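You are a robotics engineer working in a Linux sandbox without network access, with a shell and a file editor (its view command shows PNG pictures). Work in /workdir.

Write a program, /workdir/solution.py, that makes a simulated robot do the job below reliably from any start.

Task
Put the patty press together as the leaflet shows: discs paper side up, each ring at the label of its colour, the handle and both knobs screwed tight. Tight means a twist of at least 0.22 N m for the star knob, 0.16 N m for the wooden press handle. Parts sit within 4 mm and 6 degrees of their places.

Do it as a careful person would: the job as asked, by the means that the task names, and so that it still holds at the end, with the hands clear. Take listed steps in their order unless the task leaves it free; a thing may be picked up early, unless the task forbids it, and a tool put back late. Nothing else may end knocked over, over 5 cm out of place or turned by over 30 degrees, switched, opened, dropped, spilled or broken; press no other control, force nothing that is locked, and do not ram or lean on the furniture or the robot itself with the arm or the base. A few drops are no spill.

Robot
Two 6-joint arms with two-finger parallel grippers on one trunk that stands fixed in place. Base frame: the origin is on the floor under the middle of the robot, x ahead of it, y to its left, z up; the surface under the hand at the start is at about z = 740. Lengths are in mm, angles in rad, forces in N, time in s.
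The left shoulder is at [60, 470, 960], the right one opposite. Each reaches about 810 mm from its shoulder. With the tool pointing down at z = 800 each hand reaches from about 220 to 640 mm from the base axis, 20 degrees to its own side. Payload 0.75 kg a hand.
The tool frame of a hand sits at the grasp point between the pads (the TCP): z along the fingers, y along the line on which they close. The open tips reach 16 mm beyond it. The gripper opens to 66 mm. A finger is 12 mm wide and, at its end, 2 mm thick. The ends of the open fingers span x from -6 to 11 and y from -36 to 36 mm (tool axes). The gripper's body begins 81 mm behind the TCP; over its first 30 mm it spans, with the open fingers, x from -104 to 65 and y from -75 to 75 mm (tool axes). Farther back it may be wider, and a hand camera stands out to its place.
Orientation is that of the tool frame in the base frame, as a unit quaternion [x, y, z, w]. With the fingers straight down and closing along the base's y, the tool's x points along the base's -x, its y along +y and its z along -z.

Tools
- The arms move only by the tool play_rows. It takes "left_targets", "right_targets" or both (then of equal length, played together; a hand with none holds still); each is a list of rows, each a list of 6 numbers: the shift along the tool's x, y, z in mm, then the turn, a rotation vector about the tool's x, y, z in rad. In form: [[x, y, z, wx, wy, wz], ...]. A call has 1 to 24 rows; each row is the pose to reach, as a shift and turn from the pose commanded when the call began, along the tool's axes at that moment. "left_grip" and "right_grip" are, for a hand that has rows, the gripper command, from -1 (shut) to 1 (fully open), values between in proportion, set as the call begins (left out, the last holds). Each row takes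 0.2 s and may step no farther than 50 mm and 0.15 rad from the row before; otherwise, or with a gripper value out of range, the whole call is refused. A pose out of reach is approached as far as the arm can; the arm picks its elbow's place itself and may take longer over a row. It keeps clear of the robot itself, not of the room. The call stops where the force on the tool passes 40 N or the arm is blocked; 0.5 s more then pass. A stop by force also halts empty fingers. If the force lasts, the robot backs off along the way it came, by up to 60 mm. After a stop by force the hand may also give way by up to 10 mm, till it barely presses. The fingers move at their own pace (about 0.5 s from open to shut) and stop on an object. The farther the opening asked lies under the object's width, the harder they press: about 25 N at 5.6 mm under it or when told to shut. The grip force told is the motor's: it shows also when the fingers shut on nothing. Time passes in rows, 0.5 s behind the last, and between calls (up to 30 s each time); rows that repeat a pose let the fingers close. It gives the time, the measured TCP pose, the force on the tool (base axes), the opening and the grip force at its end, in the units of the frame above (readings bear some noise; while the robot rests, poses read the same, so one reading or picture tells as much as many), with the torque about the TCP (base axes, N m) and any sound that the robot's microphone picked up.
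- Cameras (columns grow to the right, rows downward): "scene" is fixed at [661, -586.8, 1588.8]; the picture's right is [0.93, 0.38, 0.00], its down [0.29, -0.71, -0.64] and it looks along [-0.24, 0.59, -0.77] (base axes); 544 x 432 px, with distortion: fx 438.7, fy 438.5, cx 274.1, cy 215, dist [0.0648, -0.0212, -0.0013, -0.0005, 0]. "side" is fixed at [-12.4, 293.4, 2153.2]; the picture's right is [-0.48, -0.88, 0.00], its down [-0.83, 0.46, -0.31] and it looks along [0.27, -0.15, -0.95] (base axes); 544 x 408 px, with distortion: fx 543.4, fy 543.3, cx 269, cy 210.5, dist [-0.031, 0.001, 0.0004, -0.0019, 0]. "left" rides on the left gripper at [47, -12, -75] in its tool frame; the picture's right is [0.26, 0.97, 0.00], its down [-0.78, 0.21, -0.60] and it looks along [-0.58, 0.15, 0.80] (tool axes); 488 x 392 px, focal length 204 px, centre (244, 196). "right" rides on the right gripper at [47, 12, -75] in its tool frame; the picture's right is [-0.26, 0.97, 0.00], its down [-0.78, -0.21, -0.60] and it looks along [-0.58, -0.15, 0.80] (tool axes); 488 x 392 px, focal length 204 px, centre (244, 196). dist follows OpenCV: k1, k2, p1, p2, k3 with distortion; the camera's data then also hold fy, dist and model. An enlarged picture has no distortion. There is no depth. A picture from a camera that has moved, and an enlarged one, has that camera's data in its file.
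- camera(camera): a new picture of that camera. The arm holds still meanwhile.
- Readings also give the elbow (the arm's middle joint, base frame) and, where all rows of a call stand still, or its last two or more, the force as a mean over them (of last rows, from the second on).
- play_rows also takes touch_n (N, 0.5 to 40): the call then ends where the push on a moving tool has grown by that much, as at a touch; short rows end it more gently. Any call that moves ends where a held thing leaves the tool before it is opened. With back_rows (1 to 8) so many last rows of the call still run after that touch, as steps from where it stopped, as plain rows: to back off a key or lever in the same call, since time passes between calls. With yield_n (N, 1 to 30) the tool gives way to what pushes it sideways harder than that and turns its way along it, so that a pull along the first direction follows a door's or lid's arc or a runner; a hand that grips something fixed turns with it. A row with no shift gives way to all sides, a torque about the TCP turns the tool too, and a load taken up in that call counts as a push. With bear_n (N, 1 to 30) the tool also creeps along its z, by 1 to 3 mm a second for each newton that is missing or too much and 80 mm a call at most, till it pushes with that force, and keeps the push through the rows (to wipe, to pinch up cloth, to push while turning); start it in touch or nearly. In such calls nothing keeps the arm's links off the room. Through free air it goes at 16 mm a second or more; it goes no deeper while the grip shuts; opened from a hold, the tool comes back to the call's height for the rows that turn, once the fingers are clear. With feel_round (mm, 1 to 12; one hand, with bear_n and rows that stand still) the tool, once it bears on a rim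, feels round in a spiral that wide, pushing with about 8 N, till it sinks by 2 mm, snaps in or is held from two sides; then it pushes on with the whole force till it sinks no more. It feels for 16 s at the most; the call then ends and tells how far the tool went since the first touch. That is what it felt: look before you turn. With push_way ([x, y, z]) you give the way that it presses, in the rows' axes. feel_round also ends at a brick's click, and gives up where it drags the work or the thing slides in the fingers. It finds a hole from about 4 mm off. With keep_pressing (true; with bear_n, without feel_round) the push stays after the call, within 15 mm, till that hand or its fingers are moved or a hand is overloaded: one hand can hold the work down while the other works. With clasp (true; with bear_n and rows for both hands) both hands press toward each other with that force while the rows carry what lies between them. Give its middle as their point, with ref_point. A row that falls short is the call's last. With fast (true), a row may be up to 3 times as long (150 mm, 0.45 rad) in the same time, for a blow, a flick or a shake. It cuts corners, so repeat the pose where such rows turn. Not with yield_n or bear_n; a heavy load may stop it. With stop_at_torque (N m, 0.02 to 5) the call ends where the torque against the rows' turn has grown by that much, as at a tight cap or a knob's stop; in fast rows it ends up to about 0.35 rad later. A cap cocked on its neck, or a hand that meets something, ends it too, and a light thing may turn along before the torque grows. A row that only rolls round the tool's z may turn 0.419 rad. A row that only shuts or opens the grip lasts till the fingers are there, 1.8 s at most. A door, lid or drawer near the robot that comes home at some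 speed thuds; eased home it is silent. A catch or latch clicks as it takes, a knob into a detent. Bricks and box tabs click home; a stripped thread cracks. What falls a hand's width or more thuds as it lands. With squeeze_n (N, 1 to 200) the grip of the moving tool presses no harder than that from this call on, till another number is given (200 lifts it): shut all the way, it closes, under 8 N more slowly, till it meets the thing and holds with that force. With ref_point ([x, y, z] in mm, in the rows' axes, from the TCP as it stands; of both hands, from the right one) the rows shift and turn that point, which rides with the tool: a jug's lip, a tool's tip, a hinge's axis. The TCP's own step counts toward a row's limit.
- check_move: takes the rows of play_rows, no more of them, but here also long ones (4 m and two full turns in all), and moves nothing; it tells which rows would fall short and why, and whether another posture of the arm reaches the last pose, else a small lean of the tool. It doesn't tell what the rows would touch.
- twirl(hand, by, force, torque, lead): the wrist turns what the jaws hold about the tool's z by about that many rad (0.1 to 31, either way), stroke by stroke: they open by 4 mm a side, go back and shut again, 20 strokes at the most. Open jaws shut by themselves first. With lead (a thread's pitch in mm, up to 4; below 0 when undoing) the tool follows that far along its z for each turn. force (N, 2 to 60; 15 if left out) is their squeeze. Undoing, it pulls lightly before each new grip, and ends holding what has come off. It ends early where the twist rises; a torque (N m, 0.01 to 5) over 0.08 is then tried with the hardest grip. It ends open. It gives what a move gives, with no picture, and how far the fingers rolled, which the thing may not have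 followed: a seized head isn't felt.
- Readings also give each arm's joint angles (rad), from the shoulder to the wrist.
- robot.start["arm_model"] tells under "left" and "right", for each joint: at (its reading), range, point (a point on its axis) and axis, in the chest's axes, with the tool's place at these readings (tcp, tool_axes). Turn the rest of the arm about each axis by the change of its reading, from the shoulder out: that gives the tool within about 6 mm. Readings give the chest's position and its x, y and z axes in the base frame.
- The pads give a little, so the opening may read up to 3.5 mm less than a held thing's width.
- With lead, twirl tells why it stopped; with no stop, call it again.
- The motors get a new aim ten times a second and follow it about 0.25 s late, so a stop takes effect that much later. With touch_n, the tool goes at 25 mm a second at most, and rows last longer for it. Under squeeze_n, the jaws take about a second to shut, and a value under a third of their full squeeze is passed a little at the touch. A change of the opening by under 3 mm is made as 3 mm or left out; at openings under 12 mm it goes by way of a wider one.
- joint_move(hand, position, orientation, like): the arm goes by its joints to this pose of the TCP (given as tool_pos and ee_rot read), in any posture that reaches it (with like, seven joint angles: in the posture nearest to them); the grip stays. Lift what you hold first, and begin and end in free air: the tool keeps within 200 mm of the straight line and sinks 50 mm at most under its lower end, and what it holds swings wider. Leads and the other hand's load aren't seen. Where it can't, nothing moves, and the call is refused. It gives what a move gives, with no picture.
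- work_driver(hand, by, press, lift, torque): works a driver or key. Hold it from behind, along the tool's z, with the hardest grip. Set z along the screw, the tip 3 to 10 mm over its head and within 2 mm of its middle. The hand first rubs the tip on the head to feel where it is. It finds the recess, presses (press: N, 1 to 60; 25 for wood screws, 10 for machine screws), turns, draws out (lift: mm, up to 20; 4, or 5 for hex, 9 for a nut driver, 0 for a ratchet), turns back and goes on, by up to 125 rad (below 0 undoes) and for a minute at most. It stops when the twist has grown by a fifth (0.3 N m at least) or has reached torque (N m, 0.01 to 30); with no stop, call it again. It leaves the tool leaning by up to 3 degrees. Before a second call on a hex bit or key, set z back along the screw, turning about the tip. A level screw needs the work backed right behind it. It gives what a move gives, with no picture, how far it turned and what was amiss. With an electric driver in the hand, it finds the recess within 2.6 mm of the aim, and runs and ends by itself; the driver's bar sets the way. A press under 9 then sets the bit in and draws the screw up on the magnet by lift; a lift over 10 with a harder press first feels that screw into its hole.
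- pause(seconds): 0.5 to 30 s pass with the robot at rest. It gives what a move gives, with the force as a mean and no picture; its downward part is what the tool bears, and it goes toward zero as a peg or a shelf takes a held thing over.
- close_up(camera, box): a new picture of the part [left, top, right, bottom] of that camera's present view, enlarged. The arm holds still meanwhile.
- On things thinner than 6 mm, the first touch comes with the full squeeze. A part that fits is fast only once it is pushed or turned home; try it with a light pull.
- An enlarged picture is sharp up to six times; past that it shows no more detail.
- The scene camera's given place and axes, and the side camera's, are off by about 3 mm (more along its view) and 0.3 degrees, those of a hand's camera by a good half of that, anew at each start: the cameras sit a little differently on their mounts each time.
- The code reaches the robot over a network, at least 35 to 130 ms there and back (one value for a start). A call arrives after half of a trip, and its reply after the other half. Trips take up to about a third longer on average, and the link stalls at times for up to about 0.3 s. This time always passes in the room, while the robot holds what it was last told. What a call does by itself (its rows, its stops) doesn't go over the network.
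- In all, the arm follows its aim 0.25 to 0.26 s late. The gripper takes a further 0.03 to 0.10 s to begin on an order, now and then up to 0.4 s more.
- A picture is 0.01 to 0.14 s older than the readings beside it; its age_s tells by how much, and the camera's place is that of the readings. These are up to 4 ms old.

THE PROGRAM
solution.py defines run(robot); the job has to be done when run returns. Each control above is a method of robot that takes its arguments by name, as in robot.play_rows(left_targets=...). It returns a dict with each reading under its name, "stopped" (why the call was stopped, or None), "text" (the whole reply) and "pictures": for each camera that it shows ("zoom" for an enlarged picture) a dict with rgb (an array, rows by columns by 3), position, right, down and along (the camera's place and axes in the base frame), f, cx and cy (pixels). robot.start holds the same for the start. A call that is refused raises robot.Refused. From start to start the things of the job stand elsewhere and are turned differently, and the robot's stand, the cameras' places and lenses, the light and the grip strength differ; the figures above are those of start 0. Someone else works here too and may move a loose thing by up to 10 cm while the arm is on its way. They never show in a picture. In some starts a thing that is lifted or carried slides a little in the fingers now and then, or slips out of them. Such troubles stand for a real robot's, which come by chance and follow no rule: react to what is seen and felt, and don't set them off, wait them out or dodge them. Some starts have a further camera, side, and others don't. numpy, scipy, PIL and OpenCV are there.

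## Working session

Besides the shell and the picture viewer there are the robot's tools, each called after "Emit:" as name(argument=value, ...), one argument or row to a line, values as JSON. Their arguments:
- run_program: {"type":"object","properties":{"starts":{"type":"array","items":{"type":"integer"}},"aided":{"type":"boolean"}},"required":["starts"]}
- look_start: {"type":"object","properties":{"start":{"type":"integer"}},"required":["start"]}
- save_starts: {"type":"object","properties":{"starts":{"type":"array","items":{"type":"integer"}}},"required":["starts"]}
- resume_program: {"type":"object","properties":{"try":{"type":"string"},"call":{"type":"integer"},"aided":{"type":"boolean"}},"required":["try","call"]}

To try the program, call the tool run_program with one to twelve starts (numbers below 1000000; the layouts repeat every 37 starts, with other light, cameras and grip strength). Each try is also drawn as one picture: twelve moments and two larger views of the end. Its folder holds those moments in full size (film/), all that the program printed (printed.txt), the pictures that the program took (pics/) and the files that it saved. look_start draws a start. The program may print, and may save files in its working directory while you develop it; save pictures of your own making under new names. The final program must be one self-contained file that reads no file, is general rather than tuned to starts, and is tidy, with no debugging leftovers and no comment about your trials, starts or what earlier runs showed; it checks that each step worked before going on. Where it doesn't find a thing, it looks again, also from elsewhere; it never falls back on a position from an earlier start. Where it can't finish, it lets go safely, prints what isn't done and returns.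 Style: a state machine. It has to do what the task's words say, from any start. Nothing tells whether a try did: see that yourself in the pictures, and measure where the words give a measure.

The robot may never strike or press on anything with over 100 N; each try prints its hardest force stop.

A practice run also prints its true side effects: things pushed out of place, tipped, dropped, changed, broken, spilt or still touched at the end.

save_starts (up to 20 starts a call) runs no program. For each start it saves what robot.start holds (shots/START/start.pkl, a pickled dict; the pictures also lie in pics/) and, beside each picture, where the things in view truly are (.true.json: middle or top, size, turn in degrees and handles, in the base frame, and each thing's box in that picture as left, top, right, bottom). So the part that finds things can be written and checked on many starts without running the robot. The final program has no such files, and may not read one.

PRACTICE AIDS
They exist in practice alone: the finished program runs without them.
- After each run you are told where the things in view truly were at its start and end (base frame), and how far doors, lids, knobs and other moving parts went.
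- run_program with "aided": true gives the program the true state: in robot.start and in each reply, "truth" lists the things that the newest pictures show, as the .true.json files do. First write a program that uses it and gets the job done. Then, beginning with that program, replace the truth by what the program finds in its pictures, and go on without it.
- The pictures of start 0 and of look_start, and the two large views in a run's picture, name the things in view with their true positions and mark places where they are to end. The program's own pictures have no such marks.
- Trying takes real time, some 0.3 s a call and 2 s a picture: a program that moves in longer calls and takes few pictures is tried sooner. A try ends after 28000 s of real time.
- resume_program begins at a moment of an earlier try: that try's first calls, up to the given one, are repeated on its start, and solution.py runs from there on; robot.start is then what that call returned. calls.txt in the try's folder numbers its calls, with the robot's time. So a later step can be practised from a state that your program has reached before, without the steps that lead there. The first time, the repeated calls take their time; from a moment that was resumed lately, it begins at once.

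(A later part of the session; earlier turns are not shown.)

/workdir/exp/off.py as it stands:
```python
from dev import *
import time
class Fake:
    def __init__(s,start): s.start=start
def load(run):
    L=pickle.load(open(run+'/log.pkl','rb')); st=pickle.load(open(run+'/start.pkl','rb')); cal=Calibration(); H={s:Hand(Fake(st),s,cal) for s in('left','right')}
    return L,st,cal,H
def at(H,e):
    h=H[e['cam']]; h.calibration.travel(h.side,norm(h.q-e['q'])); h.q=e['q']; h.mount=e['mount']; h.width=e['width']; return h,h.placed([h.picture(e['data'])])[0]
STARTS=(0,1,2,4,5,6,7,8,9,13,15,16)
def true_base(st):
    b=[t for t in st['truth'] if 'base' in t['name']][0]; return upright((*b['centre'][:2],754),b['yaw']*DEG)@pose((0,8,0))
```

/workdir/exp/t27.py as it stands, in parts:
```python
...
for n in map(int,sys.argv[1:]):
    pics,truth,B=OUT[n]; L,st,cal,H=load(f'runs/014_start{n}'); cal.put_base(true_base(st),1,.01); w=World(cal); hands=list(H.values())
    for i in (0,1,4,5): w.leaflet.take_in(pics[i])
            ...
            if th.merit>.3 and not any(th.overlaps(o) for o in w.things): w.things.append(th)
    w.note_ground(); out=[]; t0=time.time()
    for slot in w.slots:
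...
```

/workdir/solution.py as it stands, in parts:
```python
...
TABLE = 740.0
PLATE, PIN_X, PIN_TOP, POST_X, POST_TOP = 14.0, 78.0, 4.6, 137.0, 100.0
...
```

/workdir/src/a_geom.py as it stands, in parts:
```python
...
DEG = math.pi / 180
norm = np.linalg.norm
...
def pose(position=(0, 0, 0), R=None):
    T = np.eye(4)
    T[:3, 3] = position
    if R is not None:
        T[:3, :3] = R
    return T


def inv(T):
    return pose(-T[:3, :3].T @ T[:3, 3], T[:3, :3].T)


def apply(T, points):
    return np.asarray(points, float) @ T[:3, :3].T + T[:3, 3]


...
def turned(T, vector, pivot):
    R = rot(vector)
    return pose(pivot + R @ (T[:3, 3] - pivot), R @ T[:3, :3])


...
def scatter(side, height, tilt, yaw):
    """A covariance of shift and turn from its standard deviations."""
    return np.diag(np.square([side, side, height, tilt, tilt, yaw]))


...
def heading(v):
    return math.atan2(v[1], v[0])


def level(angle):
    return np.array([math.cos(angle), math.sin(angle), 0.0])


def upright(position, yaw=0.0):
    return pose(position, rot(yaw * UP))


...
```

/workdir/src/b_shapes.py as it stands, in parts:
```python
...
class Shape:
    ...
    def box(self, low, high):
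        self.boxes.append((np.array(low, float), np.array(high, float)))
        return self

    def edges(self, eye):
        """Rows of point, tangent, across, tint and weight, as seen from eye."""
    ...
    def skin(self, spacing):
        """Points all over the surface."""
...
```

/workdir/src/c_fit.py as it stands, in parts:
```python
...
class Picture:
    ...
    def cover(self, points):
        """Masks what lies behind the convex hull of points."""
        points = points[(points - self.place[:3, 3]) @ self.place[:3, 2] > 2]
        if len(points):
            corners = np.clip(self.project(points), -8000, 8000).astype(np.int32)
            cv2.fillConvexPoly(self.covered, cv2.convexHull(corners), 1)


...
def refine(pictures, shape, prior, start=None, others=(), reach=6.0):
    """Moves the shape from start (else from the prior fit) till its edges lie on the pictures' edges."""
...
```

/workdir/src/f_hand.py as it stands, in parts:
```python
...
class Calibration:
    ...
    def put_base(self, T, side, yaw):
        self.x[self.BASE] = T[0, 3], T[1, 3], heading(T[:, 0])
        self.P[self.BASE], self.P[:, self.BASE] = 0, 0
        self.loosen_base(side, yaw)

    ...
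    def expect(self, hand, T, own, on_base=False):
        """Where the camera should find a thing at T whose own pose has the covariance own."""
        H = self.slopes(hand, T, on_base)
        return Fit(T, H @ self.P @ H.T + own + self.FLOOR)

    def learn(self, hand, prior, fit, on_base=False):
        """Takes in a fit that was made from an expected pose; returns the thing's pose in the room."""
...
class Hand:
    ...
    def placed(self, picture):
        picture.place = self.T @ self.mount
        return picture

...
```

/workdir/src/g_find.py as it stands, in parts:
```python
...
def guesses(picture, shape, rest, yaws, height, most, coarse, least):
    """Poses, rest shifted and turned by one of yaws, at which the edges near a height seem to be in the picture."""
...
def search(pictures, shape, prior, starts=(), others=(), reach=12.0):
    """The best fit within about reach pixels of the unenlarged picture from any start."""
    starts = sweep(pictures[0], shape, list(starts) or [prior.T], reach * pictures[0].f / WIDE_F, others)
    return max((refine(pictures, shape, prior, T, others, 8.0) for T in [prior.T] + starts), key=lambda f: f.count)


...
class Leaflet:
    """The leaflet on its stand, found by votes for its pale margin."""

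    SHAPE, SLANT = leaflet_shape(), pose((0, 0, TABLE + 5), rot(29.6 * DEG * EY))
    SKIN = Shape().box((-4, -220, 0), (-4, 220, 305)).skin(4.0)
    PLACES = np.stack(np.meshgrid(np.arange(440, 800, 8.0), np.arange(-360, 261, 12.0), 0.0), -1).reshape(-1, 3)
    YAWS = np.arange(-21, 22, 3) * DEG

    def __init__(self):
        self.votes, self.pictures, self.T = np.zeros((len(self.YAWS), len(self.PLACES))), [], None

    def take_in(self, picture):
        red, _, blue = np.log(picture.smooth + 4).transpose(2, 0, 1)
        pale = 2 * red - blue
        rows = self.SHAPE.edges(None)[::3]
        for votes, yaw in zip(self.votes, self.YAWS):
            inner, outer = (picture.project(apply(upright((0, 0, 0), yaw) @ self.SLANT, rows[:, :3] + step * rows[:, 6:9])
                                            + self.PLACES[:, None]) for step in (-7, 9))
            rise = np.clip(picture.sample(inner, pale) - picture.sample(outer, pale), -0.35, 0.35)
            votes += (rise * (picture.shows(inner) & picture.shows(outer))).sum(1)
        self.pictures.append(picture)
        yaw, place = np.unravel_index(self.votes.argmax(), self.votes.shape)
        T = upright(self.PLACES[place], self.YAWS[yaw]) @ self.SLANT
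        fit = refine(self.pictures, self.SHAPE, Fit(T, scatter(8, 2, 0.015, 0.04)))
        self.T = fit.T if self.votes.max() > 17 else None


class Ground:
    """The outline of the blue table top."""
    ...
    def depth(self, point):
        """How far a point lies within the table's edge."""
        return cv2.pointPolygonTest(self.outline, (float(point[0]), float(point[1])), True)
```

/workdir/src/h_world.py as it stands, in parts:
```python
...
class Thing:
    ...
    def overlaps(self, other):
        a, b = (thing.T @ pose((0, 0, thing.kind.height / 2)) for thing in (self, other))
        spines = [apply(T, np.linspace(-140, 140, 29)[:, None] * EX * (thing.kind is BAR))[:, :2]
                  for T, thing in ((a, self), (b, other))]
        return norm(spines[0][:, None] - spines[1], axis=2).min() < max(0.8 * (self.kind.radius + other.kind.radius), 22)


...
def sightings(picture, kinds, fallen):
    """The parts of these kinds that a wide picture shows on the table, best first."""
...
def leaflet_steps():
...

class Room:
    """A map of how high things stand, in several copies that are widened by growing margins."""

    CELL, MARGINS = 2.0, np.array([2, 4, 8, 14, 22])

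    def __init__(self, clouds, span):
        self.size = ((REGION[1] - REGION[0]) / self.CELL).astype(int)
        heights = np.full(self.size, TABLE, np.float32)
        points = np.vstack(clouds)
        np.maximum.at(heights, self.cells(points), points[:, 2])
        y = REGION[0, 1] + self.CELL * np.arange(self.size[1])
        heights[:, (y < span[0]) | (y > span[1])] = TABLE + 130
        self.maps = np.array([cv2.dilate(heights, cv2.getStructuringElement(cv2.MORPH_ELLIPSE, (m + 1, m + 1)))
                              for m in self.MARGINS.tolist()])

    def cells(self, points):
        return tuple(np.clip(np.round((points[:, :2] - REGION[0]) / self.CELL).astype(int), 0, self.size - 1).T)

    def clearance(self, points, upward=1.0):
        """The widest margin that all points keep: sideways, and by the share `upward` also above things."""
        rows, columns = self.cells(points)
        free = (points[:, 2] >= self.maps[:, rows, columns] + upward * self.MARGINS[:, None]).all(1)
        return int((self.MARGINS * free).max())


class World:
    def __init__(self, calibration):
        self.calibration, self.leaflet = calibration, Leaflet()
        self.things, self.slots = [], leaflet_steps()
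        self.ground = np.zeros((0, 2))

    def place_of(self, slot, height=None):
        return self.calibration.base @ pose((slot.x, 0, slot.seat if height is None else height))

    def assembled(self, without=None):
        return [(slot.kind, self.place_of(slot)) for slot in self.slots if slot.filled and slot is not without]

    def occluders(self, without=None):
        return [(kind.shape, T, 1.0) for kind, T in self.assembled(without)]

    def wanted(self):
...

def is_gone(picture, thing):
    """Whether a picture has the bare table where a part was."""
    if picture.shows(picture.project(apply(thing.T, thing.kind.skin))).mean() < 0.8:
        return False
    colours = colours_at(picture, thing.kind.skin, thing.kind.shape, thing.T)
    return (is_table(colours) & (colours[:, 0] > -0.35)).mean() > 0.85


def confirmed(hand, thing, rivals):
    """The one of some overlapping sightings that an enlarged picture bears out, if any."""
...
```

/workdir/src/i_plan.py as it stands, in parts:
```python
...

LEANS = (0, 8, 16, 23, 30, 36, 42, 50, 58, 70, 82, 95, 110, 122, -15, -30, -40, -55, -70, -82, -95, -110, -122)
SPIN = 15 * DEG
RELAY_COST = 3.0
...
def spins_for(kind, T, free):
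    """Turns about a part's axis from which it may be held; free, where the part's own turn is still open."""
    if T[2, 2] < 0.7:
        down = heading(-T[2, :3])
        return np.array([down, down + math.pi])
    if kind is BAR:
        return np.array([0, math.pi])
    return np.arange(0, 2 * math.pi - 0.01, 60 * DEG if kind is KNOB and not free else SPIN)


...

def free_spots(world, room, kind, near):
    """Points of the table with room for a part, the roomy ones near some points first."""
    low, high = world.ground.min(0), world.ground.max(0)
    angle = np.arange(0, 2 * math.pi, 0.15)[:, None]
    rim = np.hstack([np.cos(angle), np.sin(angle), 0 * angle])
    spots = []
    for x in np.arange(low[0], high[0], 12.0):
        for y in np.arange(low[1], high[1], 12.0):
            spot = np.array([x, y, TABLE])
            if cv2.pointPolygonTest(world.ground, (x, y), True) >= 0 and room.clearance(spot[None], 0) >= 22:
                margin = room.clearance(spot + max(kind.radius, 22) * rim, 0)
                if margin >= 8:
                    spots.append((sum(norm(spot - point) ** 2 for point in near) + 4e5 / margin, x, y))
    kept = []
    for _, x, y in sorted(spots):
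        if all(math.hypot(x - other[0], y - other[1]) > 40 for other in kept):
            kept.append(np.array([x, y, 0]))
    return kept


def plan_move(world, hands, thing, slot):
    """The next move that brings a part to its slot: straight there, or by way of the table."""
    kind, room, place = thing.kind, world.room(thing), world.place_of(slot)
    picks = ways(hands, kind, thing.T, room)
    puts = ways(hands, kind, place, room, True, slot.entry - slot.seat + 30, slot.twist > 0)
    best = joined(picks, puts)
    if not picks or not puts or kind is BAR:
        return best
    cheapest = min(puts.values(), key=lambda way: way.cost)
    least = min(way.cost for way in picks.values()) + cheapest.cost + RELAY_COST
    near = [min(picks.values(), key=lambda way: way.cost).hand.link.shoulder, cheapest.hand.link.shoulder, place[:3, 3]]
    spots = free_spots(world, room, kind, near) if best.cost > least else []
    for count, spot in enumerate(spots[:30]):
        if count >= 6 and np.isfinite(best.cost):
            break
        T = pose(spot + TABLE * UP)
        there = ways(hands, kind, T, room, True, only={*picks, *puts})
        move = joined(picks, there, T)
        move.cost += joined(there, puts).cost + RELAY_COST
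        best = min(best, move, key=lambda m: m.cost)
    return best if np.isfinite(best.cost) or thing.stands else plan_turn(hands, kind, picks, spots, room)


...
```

View /workdir/tmp/m.png

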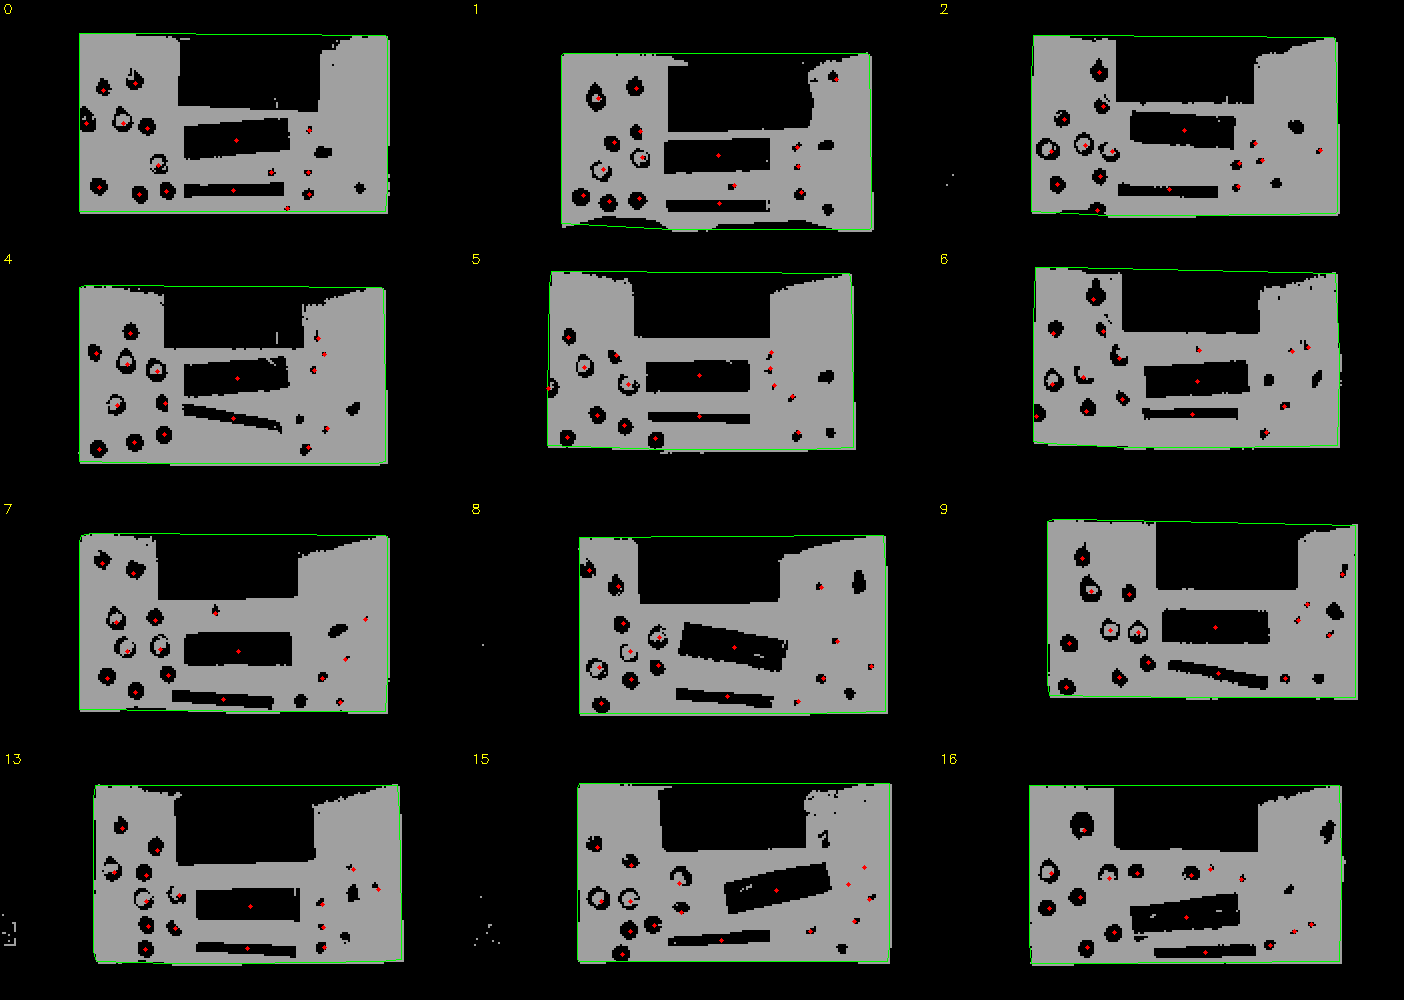

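```bash
cd /workdir && cat > sub.py <<'E'
def sub(f,a,b):
    s=open('/workdir/src/'+f).read(); assert s.count(a)==1,(f,a[:60],s.count(a)); open('/workdir/src/'+f,'w').write(s.replace(a,b))
def cut(f,a,b,new):
    """replace from marker a up to (not including) marker b; b None = to the end"""
    s=open('/workdir/src/'+f).read(); assert s.count(a)==1,(f,a[:60],s.count(a)); i=s.index(a); j=len(s) if b is None else s.index(b,i+1); open('/workdir/src/'+f,'w').write(s[:i]+new+s[j:])
E
./py - <<'E'
from sub import *
sub('g_find.py','''    SKIN = Shape().box((-4, -220, 0), (-4, 220, 305)).skin(4.0)
''','''    FRONT = Shape().box((-4, -220, 0), (-4, 220, 305)).skin(4.0)
    SKIN = np.vstack([FRONT, apply(inv(SLANT) @ upright((294, 0, 0), math.pi) @ SLANT, FRONT)])
''')
cut('h_world.py','class Room:','def is_gone','''class Room:
    """A map of how high things stand, in several copies that are widened by growing margins."""

    CELL, MARGINS = 2.0, np.array([2, 4, 8, 14, 22])
    STAND_FRONT, STAND_TOP, NEIGHBOURS = 184.0, 840.0, 105.0

    def __init__(self, clouds, outline):
        self.size = ((REGION[1] - REGION[0]) / self.CELL).astype(int)
        heights = np.full(self.size, TABLE, np.float32)
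        points = np.vstack(clouds)
        np.maximum.at(heights, self.cells(points), points[:, 2])
        x, y = (low + self.CELL * np.arange(count) for low, count in zip(REGION[0], self.size))
        heights[x < self.STAND_FRONT] = self.STAND_TOP
        heights[:, (y < outline[:, 1].min() - self.NEIGHBOURS) | (y > outline[:, 1].max() + self.NEIGHBOURS)] = TABLE + 130
        self.maps = np.array([cv2.dilate(heights, cv2.getStructuringElement(cv2.MORPH_ELLIPSE, (m + 1, m + 1)))
                              for m in self.MARGINS.tolist()])

    def cells(self, points):
        return tuple(np.clip(np.round((points[:, :2] - REGION[0]) / self.CELL).astype(int), 0, self.size - 1).T)

    def clearance(self, points, upward=1.0):
        """The widest margin that all points keep: sideways, and by the share `upward` also above things."""
        rows, columns = self.cells(points)
        free = (points[:, 2] >= self.maps[:, rows, columns] + upward * self.MARGINS[:, None]).all(1)
        return int((self.MARGINS * free).max())


class World:
    def __init__(self, calibration):
        self.calibration, self.leaflet, self.ground = calibration, Leaflet(), Ground()
        self.things, self.slots, self.has_base = [], leaflet_steps(), False

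    def place_of(self, slot, height=None):
        return self.calibration.base @ pose((slot.x, 0, slot.seat if height is None else height))

    def assembled(self, without=None):
        return [(slot.kind, self.place_of(slot)) for slot in self.slots if slot.filled and slot is not without]

    def occluders(self, without=None):
        return [(kind.shape, T, 1.0) for kind, T in self.assembled(without)]

    def wanted(self):
        """The kinds of the parts that aren't in the press yet, one entry for each part."""
        return [slot.kind for slot in self.slots if not slot.filled]

    def missing(self):
        wanted = self.wanted()
        return [kind for kind in dict.fromkeys(wanted) if sum(t.kind is kind for t in self.things) < wanted.count(kind)]

    def room(self, without=None):
        solids = [(BASE, self.calibration.base)] + self.assembled(without)
        solids += [(thing.kind, thing.T) for thing in self.things if thing is not without]
        return Room([apply(T, kind.skin) for kind, T in solids] + [apply(self.leaflet.T, Leaflet.SKIN)],
                    self.ground.outline)

    def find_base(self, hand, picture):
        """Looks for the base all over a wide picture."""
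        fits, back = [], inv(self.calibration.base)
        for guess in guesses(picture, BASE.shape, pose((0, 0, TABLE + PLATE)), BASE.yaws, TABLE + PLATE, 8, 2.2, 0.15):
            for T in (guess, guess @ upright((0, -16, 0), math.pi)):
                others = [(shape, T @ back @ place, margin) for shape, place, margin in self.occluders()]
                prior = self.calibration.expect(hand, T, scatter(8, 0.2, 0.001, 0.06))
                fits.append(refine([picture], BASE.shape, prior, None, others, 10))
        best = max(fits, key=lambda fit: fit.support * fit.count, default=None)
        if best is None or best.support < 0.72 or best.count < 100:
            return False
        self.calibration.put_base(best.T, 10, 0.05)
        self.has_base = True
        return self.track_base(hand, [picture])

    def track_base(self, hand, pictures, others=()):
        """Corrects the calibration by the base, if the pictures show it near where it is expected."""
        prior = self.calibration.expect(hand, self.calibration.base, scatter(0.01, 0.2, 0.001, 0.0001), True)
        others, camera = self.occluders() + list(others), pictures[0].place
        if np.trace(prior.spread[3:, 3:]) > 0.03 ** 2:
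            starts = [turned(prior.T, roll * DEG * camera[:3, 2], camera[:3, 3]) for roll in (-6, -3, 0, 3, 6)]
            fit = search(pictures, BASE.shape, prior, starts, others, 30)
        else:
            fit = search(pictures, BASE.shape, prior, (), others, 10)
        if fit.support < 0.7 or fit.count < 80:
            return False
        self.calibration.learn(hand, prior, fit, True)
        for picture in pictures:
            hand.placed(picture)
        return True

    def mask(self, picture):
        """Masks the press and the leaflet."""
        base = self.calibration.base
        picture.cover(apply(base, BASE.skin[BASE.skin[:, 2] <= 0]))
        for sign in (-1, 1):
            picture.cover(apply(base, [(sign * POST_X + x, y, z) for x in (-6, 6) for y in (-6, 6) for z in (0, POST_TOP)]))
        for kind, T in self.assembled():
            picture.cover(apply(T, kind.skin))
        if self.leaflet.T is not None:
            picture.cover(apply(self.leaflet.T, Leaflet.SHAPE.edges(None)[:, :3]))

    def scan(self, hand, picture, fallen=False):
        """Brings the list of loose parts up to date with a wide picture that the hand has just taken."""
        self.mask(picture)
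        self.things = [thing for thing in self.things if not is_gone(picture, thing)]
        seen, met = sightings(picture, dict.fromkeys(self.wanted()), fallen), []
        for new in seen:
            if any(new.overlaps(thing) for thing in met):
                continue
            met.append(new)
            known = [thing for thing in self.things if thing.overlaps(new)]
            if len(known) == 1 and known[0].kind is new.kind and known[0].stands == new.stands:
                if new.merit > 0.8 * known[0].merit or norm(new.middle - known[0].middle) > 15:
                    known[0].T, known[0].merit = new.T, new.merit
                continue
            new = confirmed(hand, new, [rival for rival in seen if rival.overlaps(new)])
            if new is not None:
                self.things = [thing for thing in self.things if not thing.overlaps(new)] + [new]


''')
sub('i_plan.py','LEANS = (0, 8, 16, 23, 30, 36, 42, 50, 58,','LEANS = (0, 8, 16, 23, 30, 36, 42, 48, 53, 58,')
sub('i_plan.py','''    return np.arange(0, 2 * math.pi - 0.01, 60 * DEG if kind is KNOB and not free else SPIN)
''','''    if kind is KNOB and not free:
        return np.arange(6) * 60 * DEG
    return np.arange(24) * SPIN - heading(T[:, 0])
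''')
cut('i_plan.py','def free_spots','def plan_move','''def free_spots(world, room, kind, reachers):
    """Points of the table with room for a part, the roomy ones that are handy for two hands first."""
    low, high = world.ground.outline.min(0), world.ground.outline.max(0)
    rim = np.array([level(angle) for angle in np.arange(0, 2 * math.pi, 0.15)])
    spots = []
    for x in np.arange(low[0], high[0], 10.0):
        for y in np.arange(low[1], high[1], 10.0):
            spot = np.array([x, y, TABLE])
            reach = [norm(spot - hand.link.shoulder) for hand in reachers]
            if max(reach) < 760 and world.ground.depth(spot) > kind.radius / 2 + 18 and room.clearance(spot[None], 0) >= 22:
                margin = room.clearance(spot + max(kind.radius, 22) * rim, 0)
                if margin >= 4:
                    spots.append((sum(max(0, r - 560) ** 2 for r in reach) + 1e5 / margin
                                  + 20 * norm(spot - world.calibration.base[:3, 3]), x, y))
    kept = []
    for _, x, y in sorted(spots):
        if all(math.hypot(x - other[0], y - other[1]) > 35 for other in kept):
            kept.append(np.array([x, y, 0]))
    return kept


''')
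sub('i_plan.py','''    cheapest = min(puts.values(), key=lambda way: way.cost)
    least = min(way.cost for way in picks.values()) + cheapest.cost + RELAY_COST
    near = [min(picks.values(), key=lambda way: way.cost).hand.link.shoulder, cheapest.hand.link.shoulder, place[:3, 3]]
    spots = free_spots(world, room, kind, near) if best.cost > least else []
''','''    cheapest = [min(found.values(), key=lambda way: way.cost) for found in (picks, puts)]
    least = sum(way.cost for way in cheapest) + RELAY_COST
    spots = free_spots(world, room, kind, [way.hand for way in cheapest]) if best.cost > least else []
''')
E
sed -i 's/w.note_ground(); out/[w.ground.take_in(p) for p in pics]; out/' exp/t27.py
sed -i 's/pics,truth,B=OUT\[n\]; L/pics,truth,B=OUT[n]; [setattr(p,"covered",p.covered.copy()) for p in pics]; L/' exp/t27.py
(./py exp/t27.py 0 1 2 4 5 6 > tmp/a.txt &  ./py exp/t27.py 7 8 9 13 15 16 > tmp/b.txt; wait); cat tmp/a.txt tmp/b.txt
```

```text
0 disc:l-30(0.7,1.1) disc:l23(1.0,0.3) disc:l-40(1.1,2.3) red :l0(-0.0,1.7) yell:l23(0.7,0.8) gree:l36(1.3,2.6) foll:l-30(0.8,0.9) foll:l-30(1.0,1.0) foll:l-40(1.2,2.2) slee:l30(0.7,1.1) slee:r8(0.0,0.8) bar:l23(0.5,2.2) hand:r53(1.2,3.8)[36,90] spri:l30(1.3,1.0) spri:r8(0.3,0.3) knob:r0(0.0,-0.0)>l0(-0.0,0.1)[0,224] knob:r0(0.1,0.6)[0,224] 5s
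1 disc:l-30(0.5,1.5) disc:l23(1.0,0.5) disc:l36(1.6,2.1) red :l-30(0.8,1.5) yell:l23(0.8,1.0) gree:l0(-0.0,0.1)>r0(0.1,0.5) foll:l-30(0.7,1.0) foll:l-30(0.5,1.1) foll:l-40(1.3,2.7) slee:r36(1.8,1.5) slee:r0(-0.0,0.8) bar:r16(0.3,0.3) hand:r42(1.1,1.6)[0,239] spri:l23(0.4,0.6) spri:r-15(1.2,0.4) knob:r0(-0.0,-0.0)>l0(-0.0,0.2)[0,239] knob:r-15(0.1,0.4)[0,224] 7s
2 disc:l-30(0.6,2.4) disc:l36(1.5,1.3) disc:l0(-0.0,-0.0)>r23(0.4,0.7) red :l-40(1.0,2.5) yell:l36(1.3,2.3) gree:l8(0.0,0.0)>r16(0.1,1.3) foll:l-30(1.3,1.9) foll:l-40(2.6,1.8) foll:l8(0.0,0.1)>r8(0.0,1.4) slee:r0(-0.0,-0.0)>l23(0.3,0.7) slee:r0(-0.0,0.9) bar:r23(0.5,1.7) hand:r42(1.5,2.4)[36,90] spri:r8(0.2,0.0)>l16(0.1,0.7) spri:r0(-0.0,0.4) knob:r8(0.3,0.0)>l23(0.3,0.5)[30,105] knob:r0(-0.0,0.1)[0,239] 10s
4 disc:l-30(0.5,1.5) disc:l30(1.3,0.6) disc:l-15(0.1,0.1)>r30(0.7,0.9) red :l36(1.3,1.5) yell:l30(0.9,1.7) gree:l0(-0.0,-0.0)>r16(0.1,2.8) foll:l-30(0.6,1.5) foll:l-30(1.0,1.6) foll:l0(-0.0,-0.0)>r-30(0.7,1.0) slee:r8(0.1,0.0)>l16(0.1,0.9) slee:r16(0.5,1.0) bar:l36(1.3,2.5) hand:r42(2.6,2.2)[36,90] spri:r-30(1.5,0.7)>l8(0.0,0.4) spri:r16(0.3,0.5) knob:r0(-0.0,-0.0)>l8(0.0,0.3)[16,135] knob:r16(0.6,0.3)[23,135] 11s
5 disc:l-30(0.5,1.5) disc:l-30(0.6,1.2) disc:l42(1.8,1.9) red :l30(1.1,1.4) yell:l30(0.9,1.1) gree:l-40(1.2,3.9) foll:l-30(0.9,1.0) foll:l-30(0.4,1.4) foll:l-40(1.2,3.3) slee:r16(0.3,0.1)>l16(0.1,1.0) slee:r16(0.5,1.0) bar:l36(1.1,2.8) hand:r-40(1.8,1.1)>l36(1.1,1.2)[42,90] spri:r0(-0.0,-0.0)>l16(0.1,0.5) spri:r16(0.3,0.5) knob:r0(-0.0,-0.0)>l16(0.1,0.3)[23,135] knob:r16(0.7,0.3)[23,105] 8s
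6 disc:l0(0.0,0.0)>r30(0.8,0.4) disc:l0(-0.0,0.0)>r16(0.3,0.1) disc:l0(-0.0,0.0)>r16(0.3,0.5) red :l0(-0.0,-0.0)>r30(0.6,1.2) yell:l16(0.1,0.3)>r16(0.3,0.5) gree:l0(-0.0,0.2)>r0(0.0,0.6) foll:l-40(1.3,2.3) foll:l48(3.6,4.3) foll:l16(0.1,0.1)>r-15(0.2,0.4) slee:r-40(1.6,3.3) slee:r0(-0.0,0.8) bar:r23(0.7,1.0) hand:r53(0.4,2.4)[23,105] spri:r42(1.6,1.8) spri:r0(-0.0,0.4) knob:r42(1.6,2.2)[42,59] knob:r0(0.0,0.1)[0,239] 12s
7 disc:l8(0.3,1.0) disc:l16(0.7,0.5) disc:l36(1.5,0.8) red :l0(-0.0,0.9) yell:l16(0.3,1.3) gree:l36(1.4,1.6) foll:l0(0.0,1.0) foll:l-30(1.1,1.0) foll:l-40(1.3,1.9) slee:l23(1.1,0.7) slee:r0(-0.0,0.8) bar:r23(0.4,0.5) hand:r-40(2.2,2.0)[30,105] spri:r0(-0.0,-0.0)>l0(-0.0,0.4) spri:r0(-0.0,0.4) knob:r0(-0.0,-0.0)>l0(-0.0,0.1)[0,239] knob:r0(0.1,0.1)[0,224] 7s
8 disc:r36(1.3,1.3) disc:l36(1.4,1.1) disc:l-30(0.5,2.1) red :l8(0.1,0.1)>r0(0.3,0.6) yell:l8(0.0,0.1)>r0(0.3,-0.0) gree:l8(0.0,0.1)>r23(0.5,0.8) foll:l8(0.0,0.0)>r8(0.0,0.5) foll:l-40(1.3,1.9) foll:l-40(1.3,1.4) slee:r0(-0.0,0.8) slee:r30(0.7,1.4) bar:r0(0.0,0.1) hand:r-55(1.4,2.1)[0,239] spri:r0(-0.0,0.4) spri:r30(1.2,1.3) knob:r0(0.0,0.1)[0,239] knob:r36(1.5,0.9)[36,74] 8s
9 disc:r23(0.5,0.3) disc:r36(1.4,1.2) disc:l0(-0.0,-0.0)>r16(0.2,0.5) red :l16(0.1,0.1)>r23(0.3,0.7) yell:l8(0.3,0.0)>r8(0.1,0.4) gree:l0(-0.0,0.1)>r0(0.0,0.5) foll:l30(0.4,0.7)>r-30(0.8,1.0) foll:l36(1.4,1.1)>r8(0.0,0.0) foll:l0(-0.0,-0.0)>r8(0.0,0.3) slee:r36(1.3,1.3) slee:r0(-0.0,0.8) bar:r16(0.3,0.3) hand:r-55(1.5,2.8)[23,135] spri:r36(1.2,1.2) spri:r16(0.4,0.5) knob:r36(1.5,1.7)[42,90] knob:r0(-0.0,0.1)[0,224] 10s
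13 disc:l36(1.4,1.5) disc:l23(0.9,0.3) disc:l-15(0.1,1.5) red :l36(1.3,2.4) yell:l23(0.6,0.7) gree:l0(-0.0,1.3) foll:l-40(1.2,2.0) foll:l-30(0.7,1.0) foll:l-30(0.9,1.0) slee:r8(0.1,0.8) slee:r36(1.4,1.2) bar:r8(0.1,0.1) hand:r-82(-0.0,0.6)>r48(0.7,1.8)[0,239] spri:r0(-0.0,0.4) spri:r-40(0.8,1.8) knob:r0(0.1,0.1)[0,224] knob:r36(1.5,1.5)[42,74] 8s
15 disc:r36(1.5,1.2) disc:l0(-0.0,0.3)>r8(0.4,0.1) disc:l0(-0.0,0.3)>r16(0.4,0.4) red :l16(0.4,0.2)>r0(0.4,0.3) yell:r36(1.9,1.9) gree:l16(0.3,0.2)>r0(0.4,0.4) foll:r-30(1.1,0.7) foll:l8(0.0,0.2)>r8(0.2,0.0) foll:l8(0.0,0.2)>r8(0.2,0.2) slee:r8(0.1,0.9) slee:r0(-0.0,0.9) bar:r0(0.0,0.2) hand:r95(2.8,0.7)>r42(1.0,1.6)[0,239] spri:r8(0.3,0.3) spri:r0(-0.0,0.3) knob:r8(0.4,0.2)[0,239] knob:r-15(0.2,0.3)[0,239] 13s
16 disc:l36(1.4,0.9) disc:l16(0.4,0.2) disc:l8(0.2,0.7) red :l36(1.3,1.7) yell:l16(0.1,0.8) gree:l23(0.3,2.0) foll:r-15(1.3,0.1) foll:l-15(0.7,1.2) foll:l0(-0.0,0.6) slee:r0(-0.0,0.8) slee:r-30(0.4,1.6) bar:r0(0.0,0.1) hand:r-55(0.6,2.7)[0,224] spri:r16(0.1,0.5) spri:r-30(0.4,1.6) knob:r0(-0.0,0.1)[0,224] knob:r30(1.1,1.0)[36,90] 5s
```

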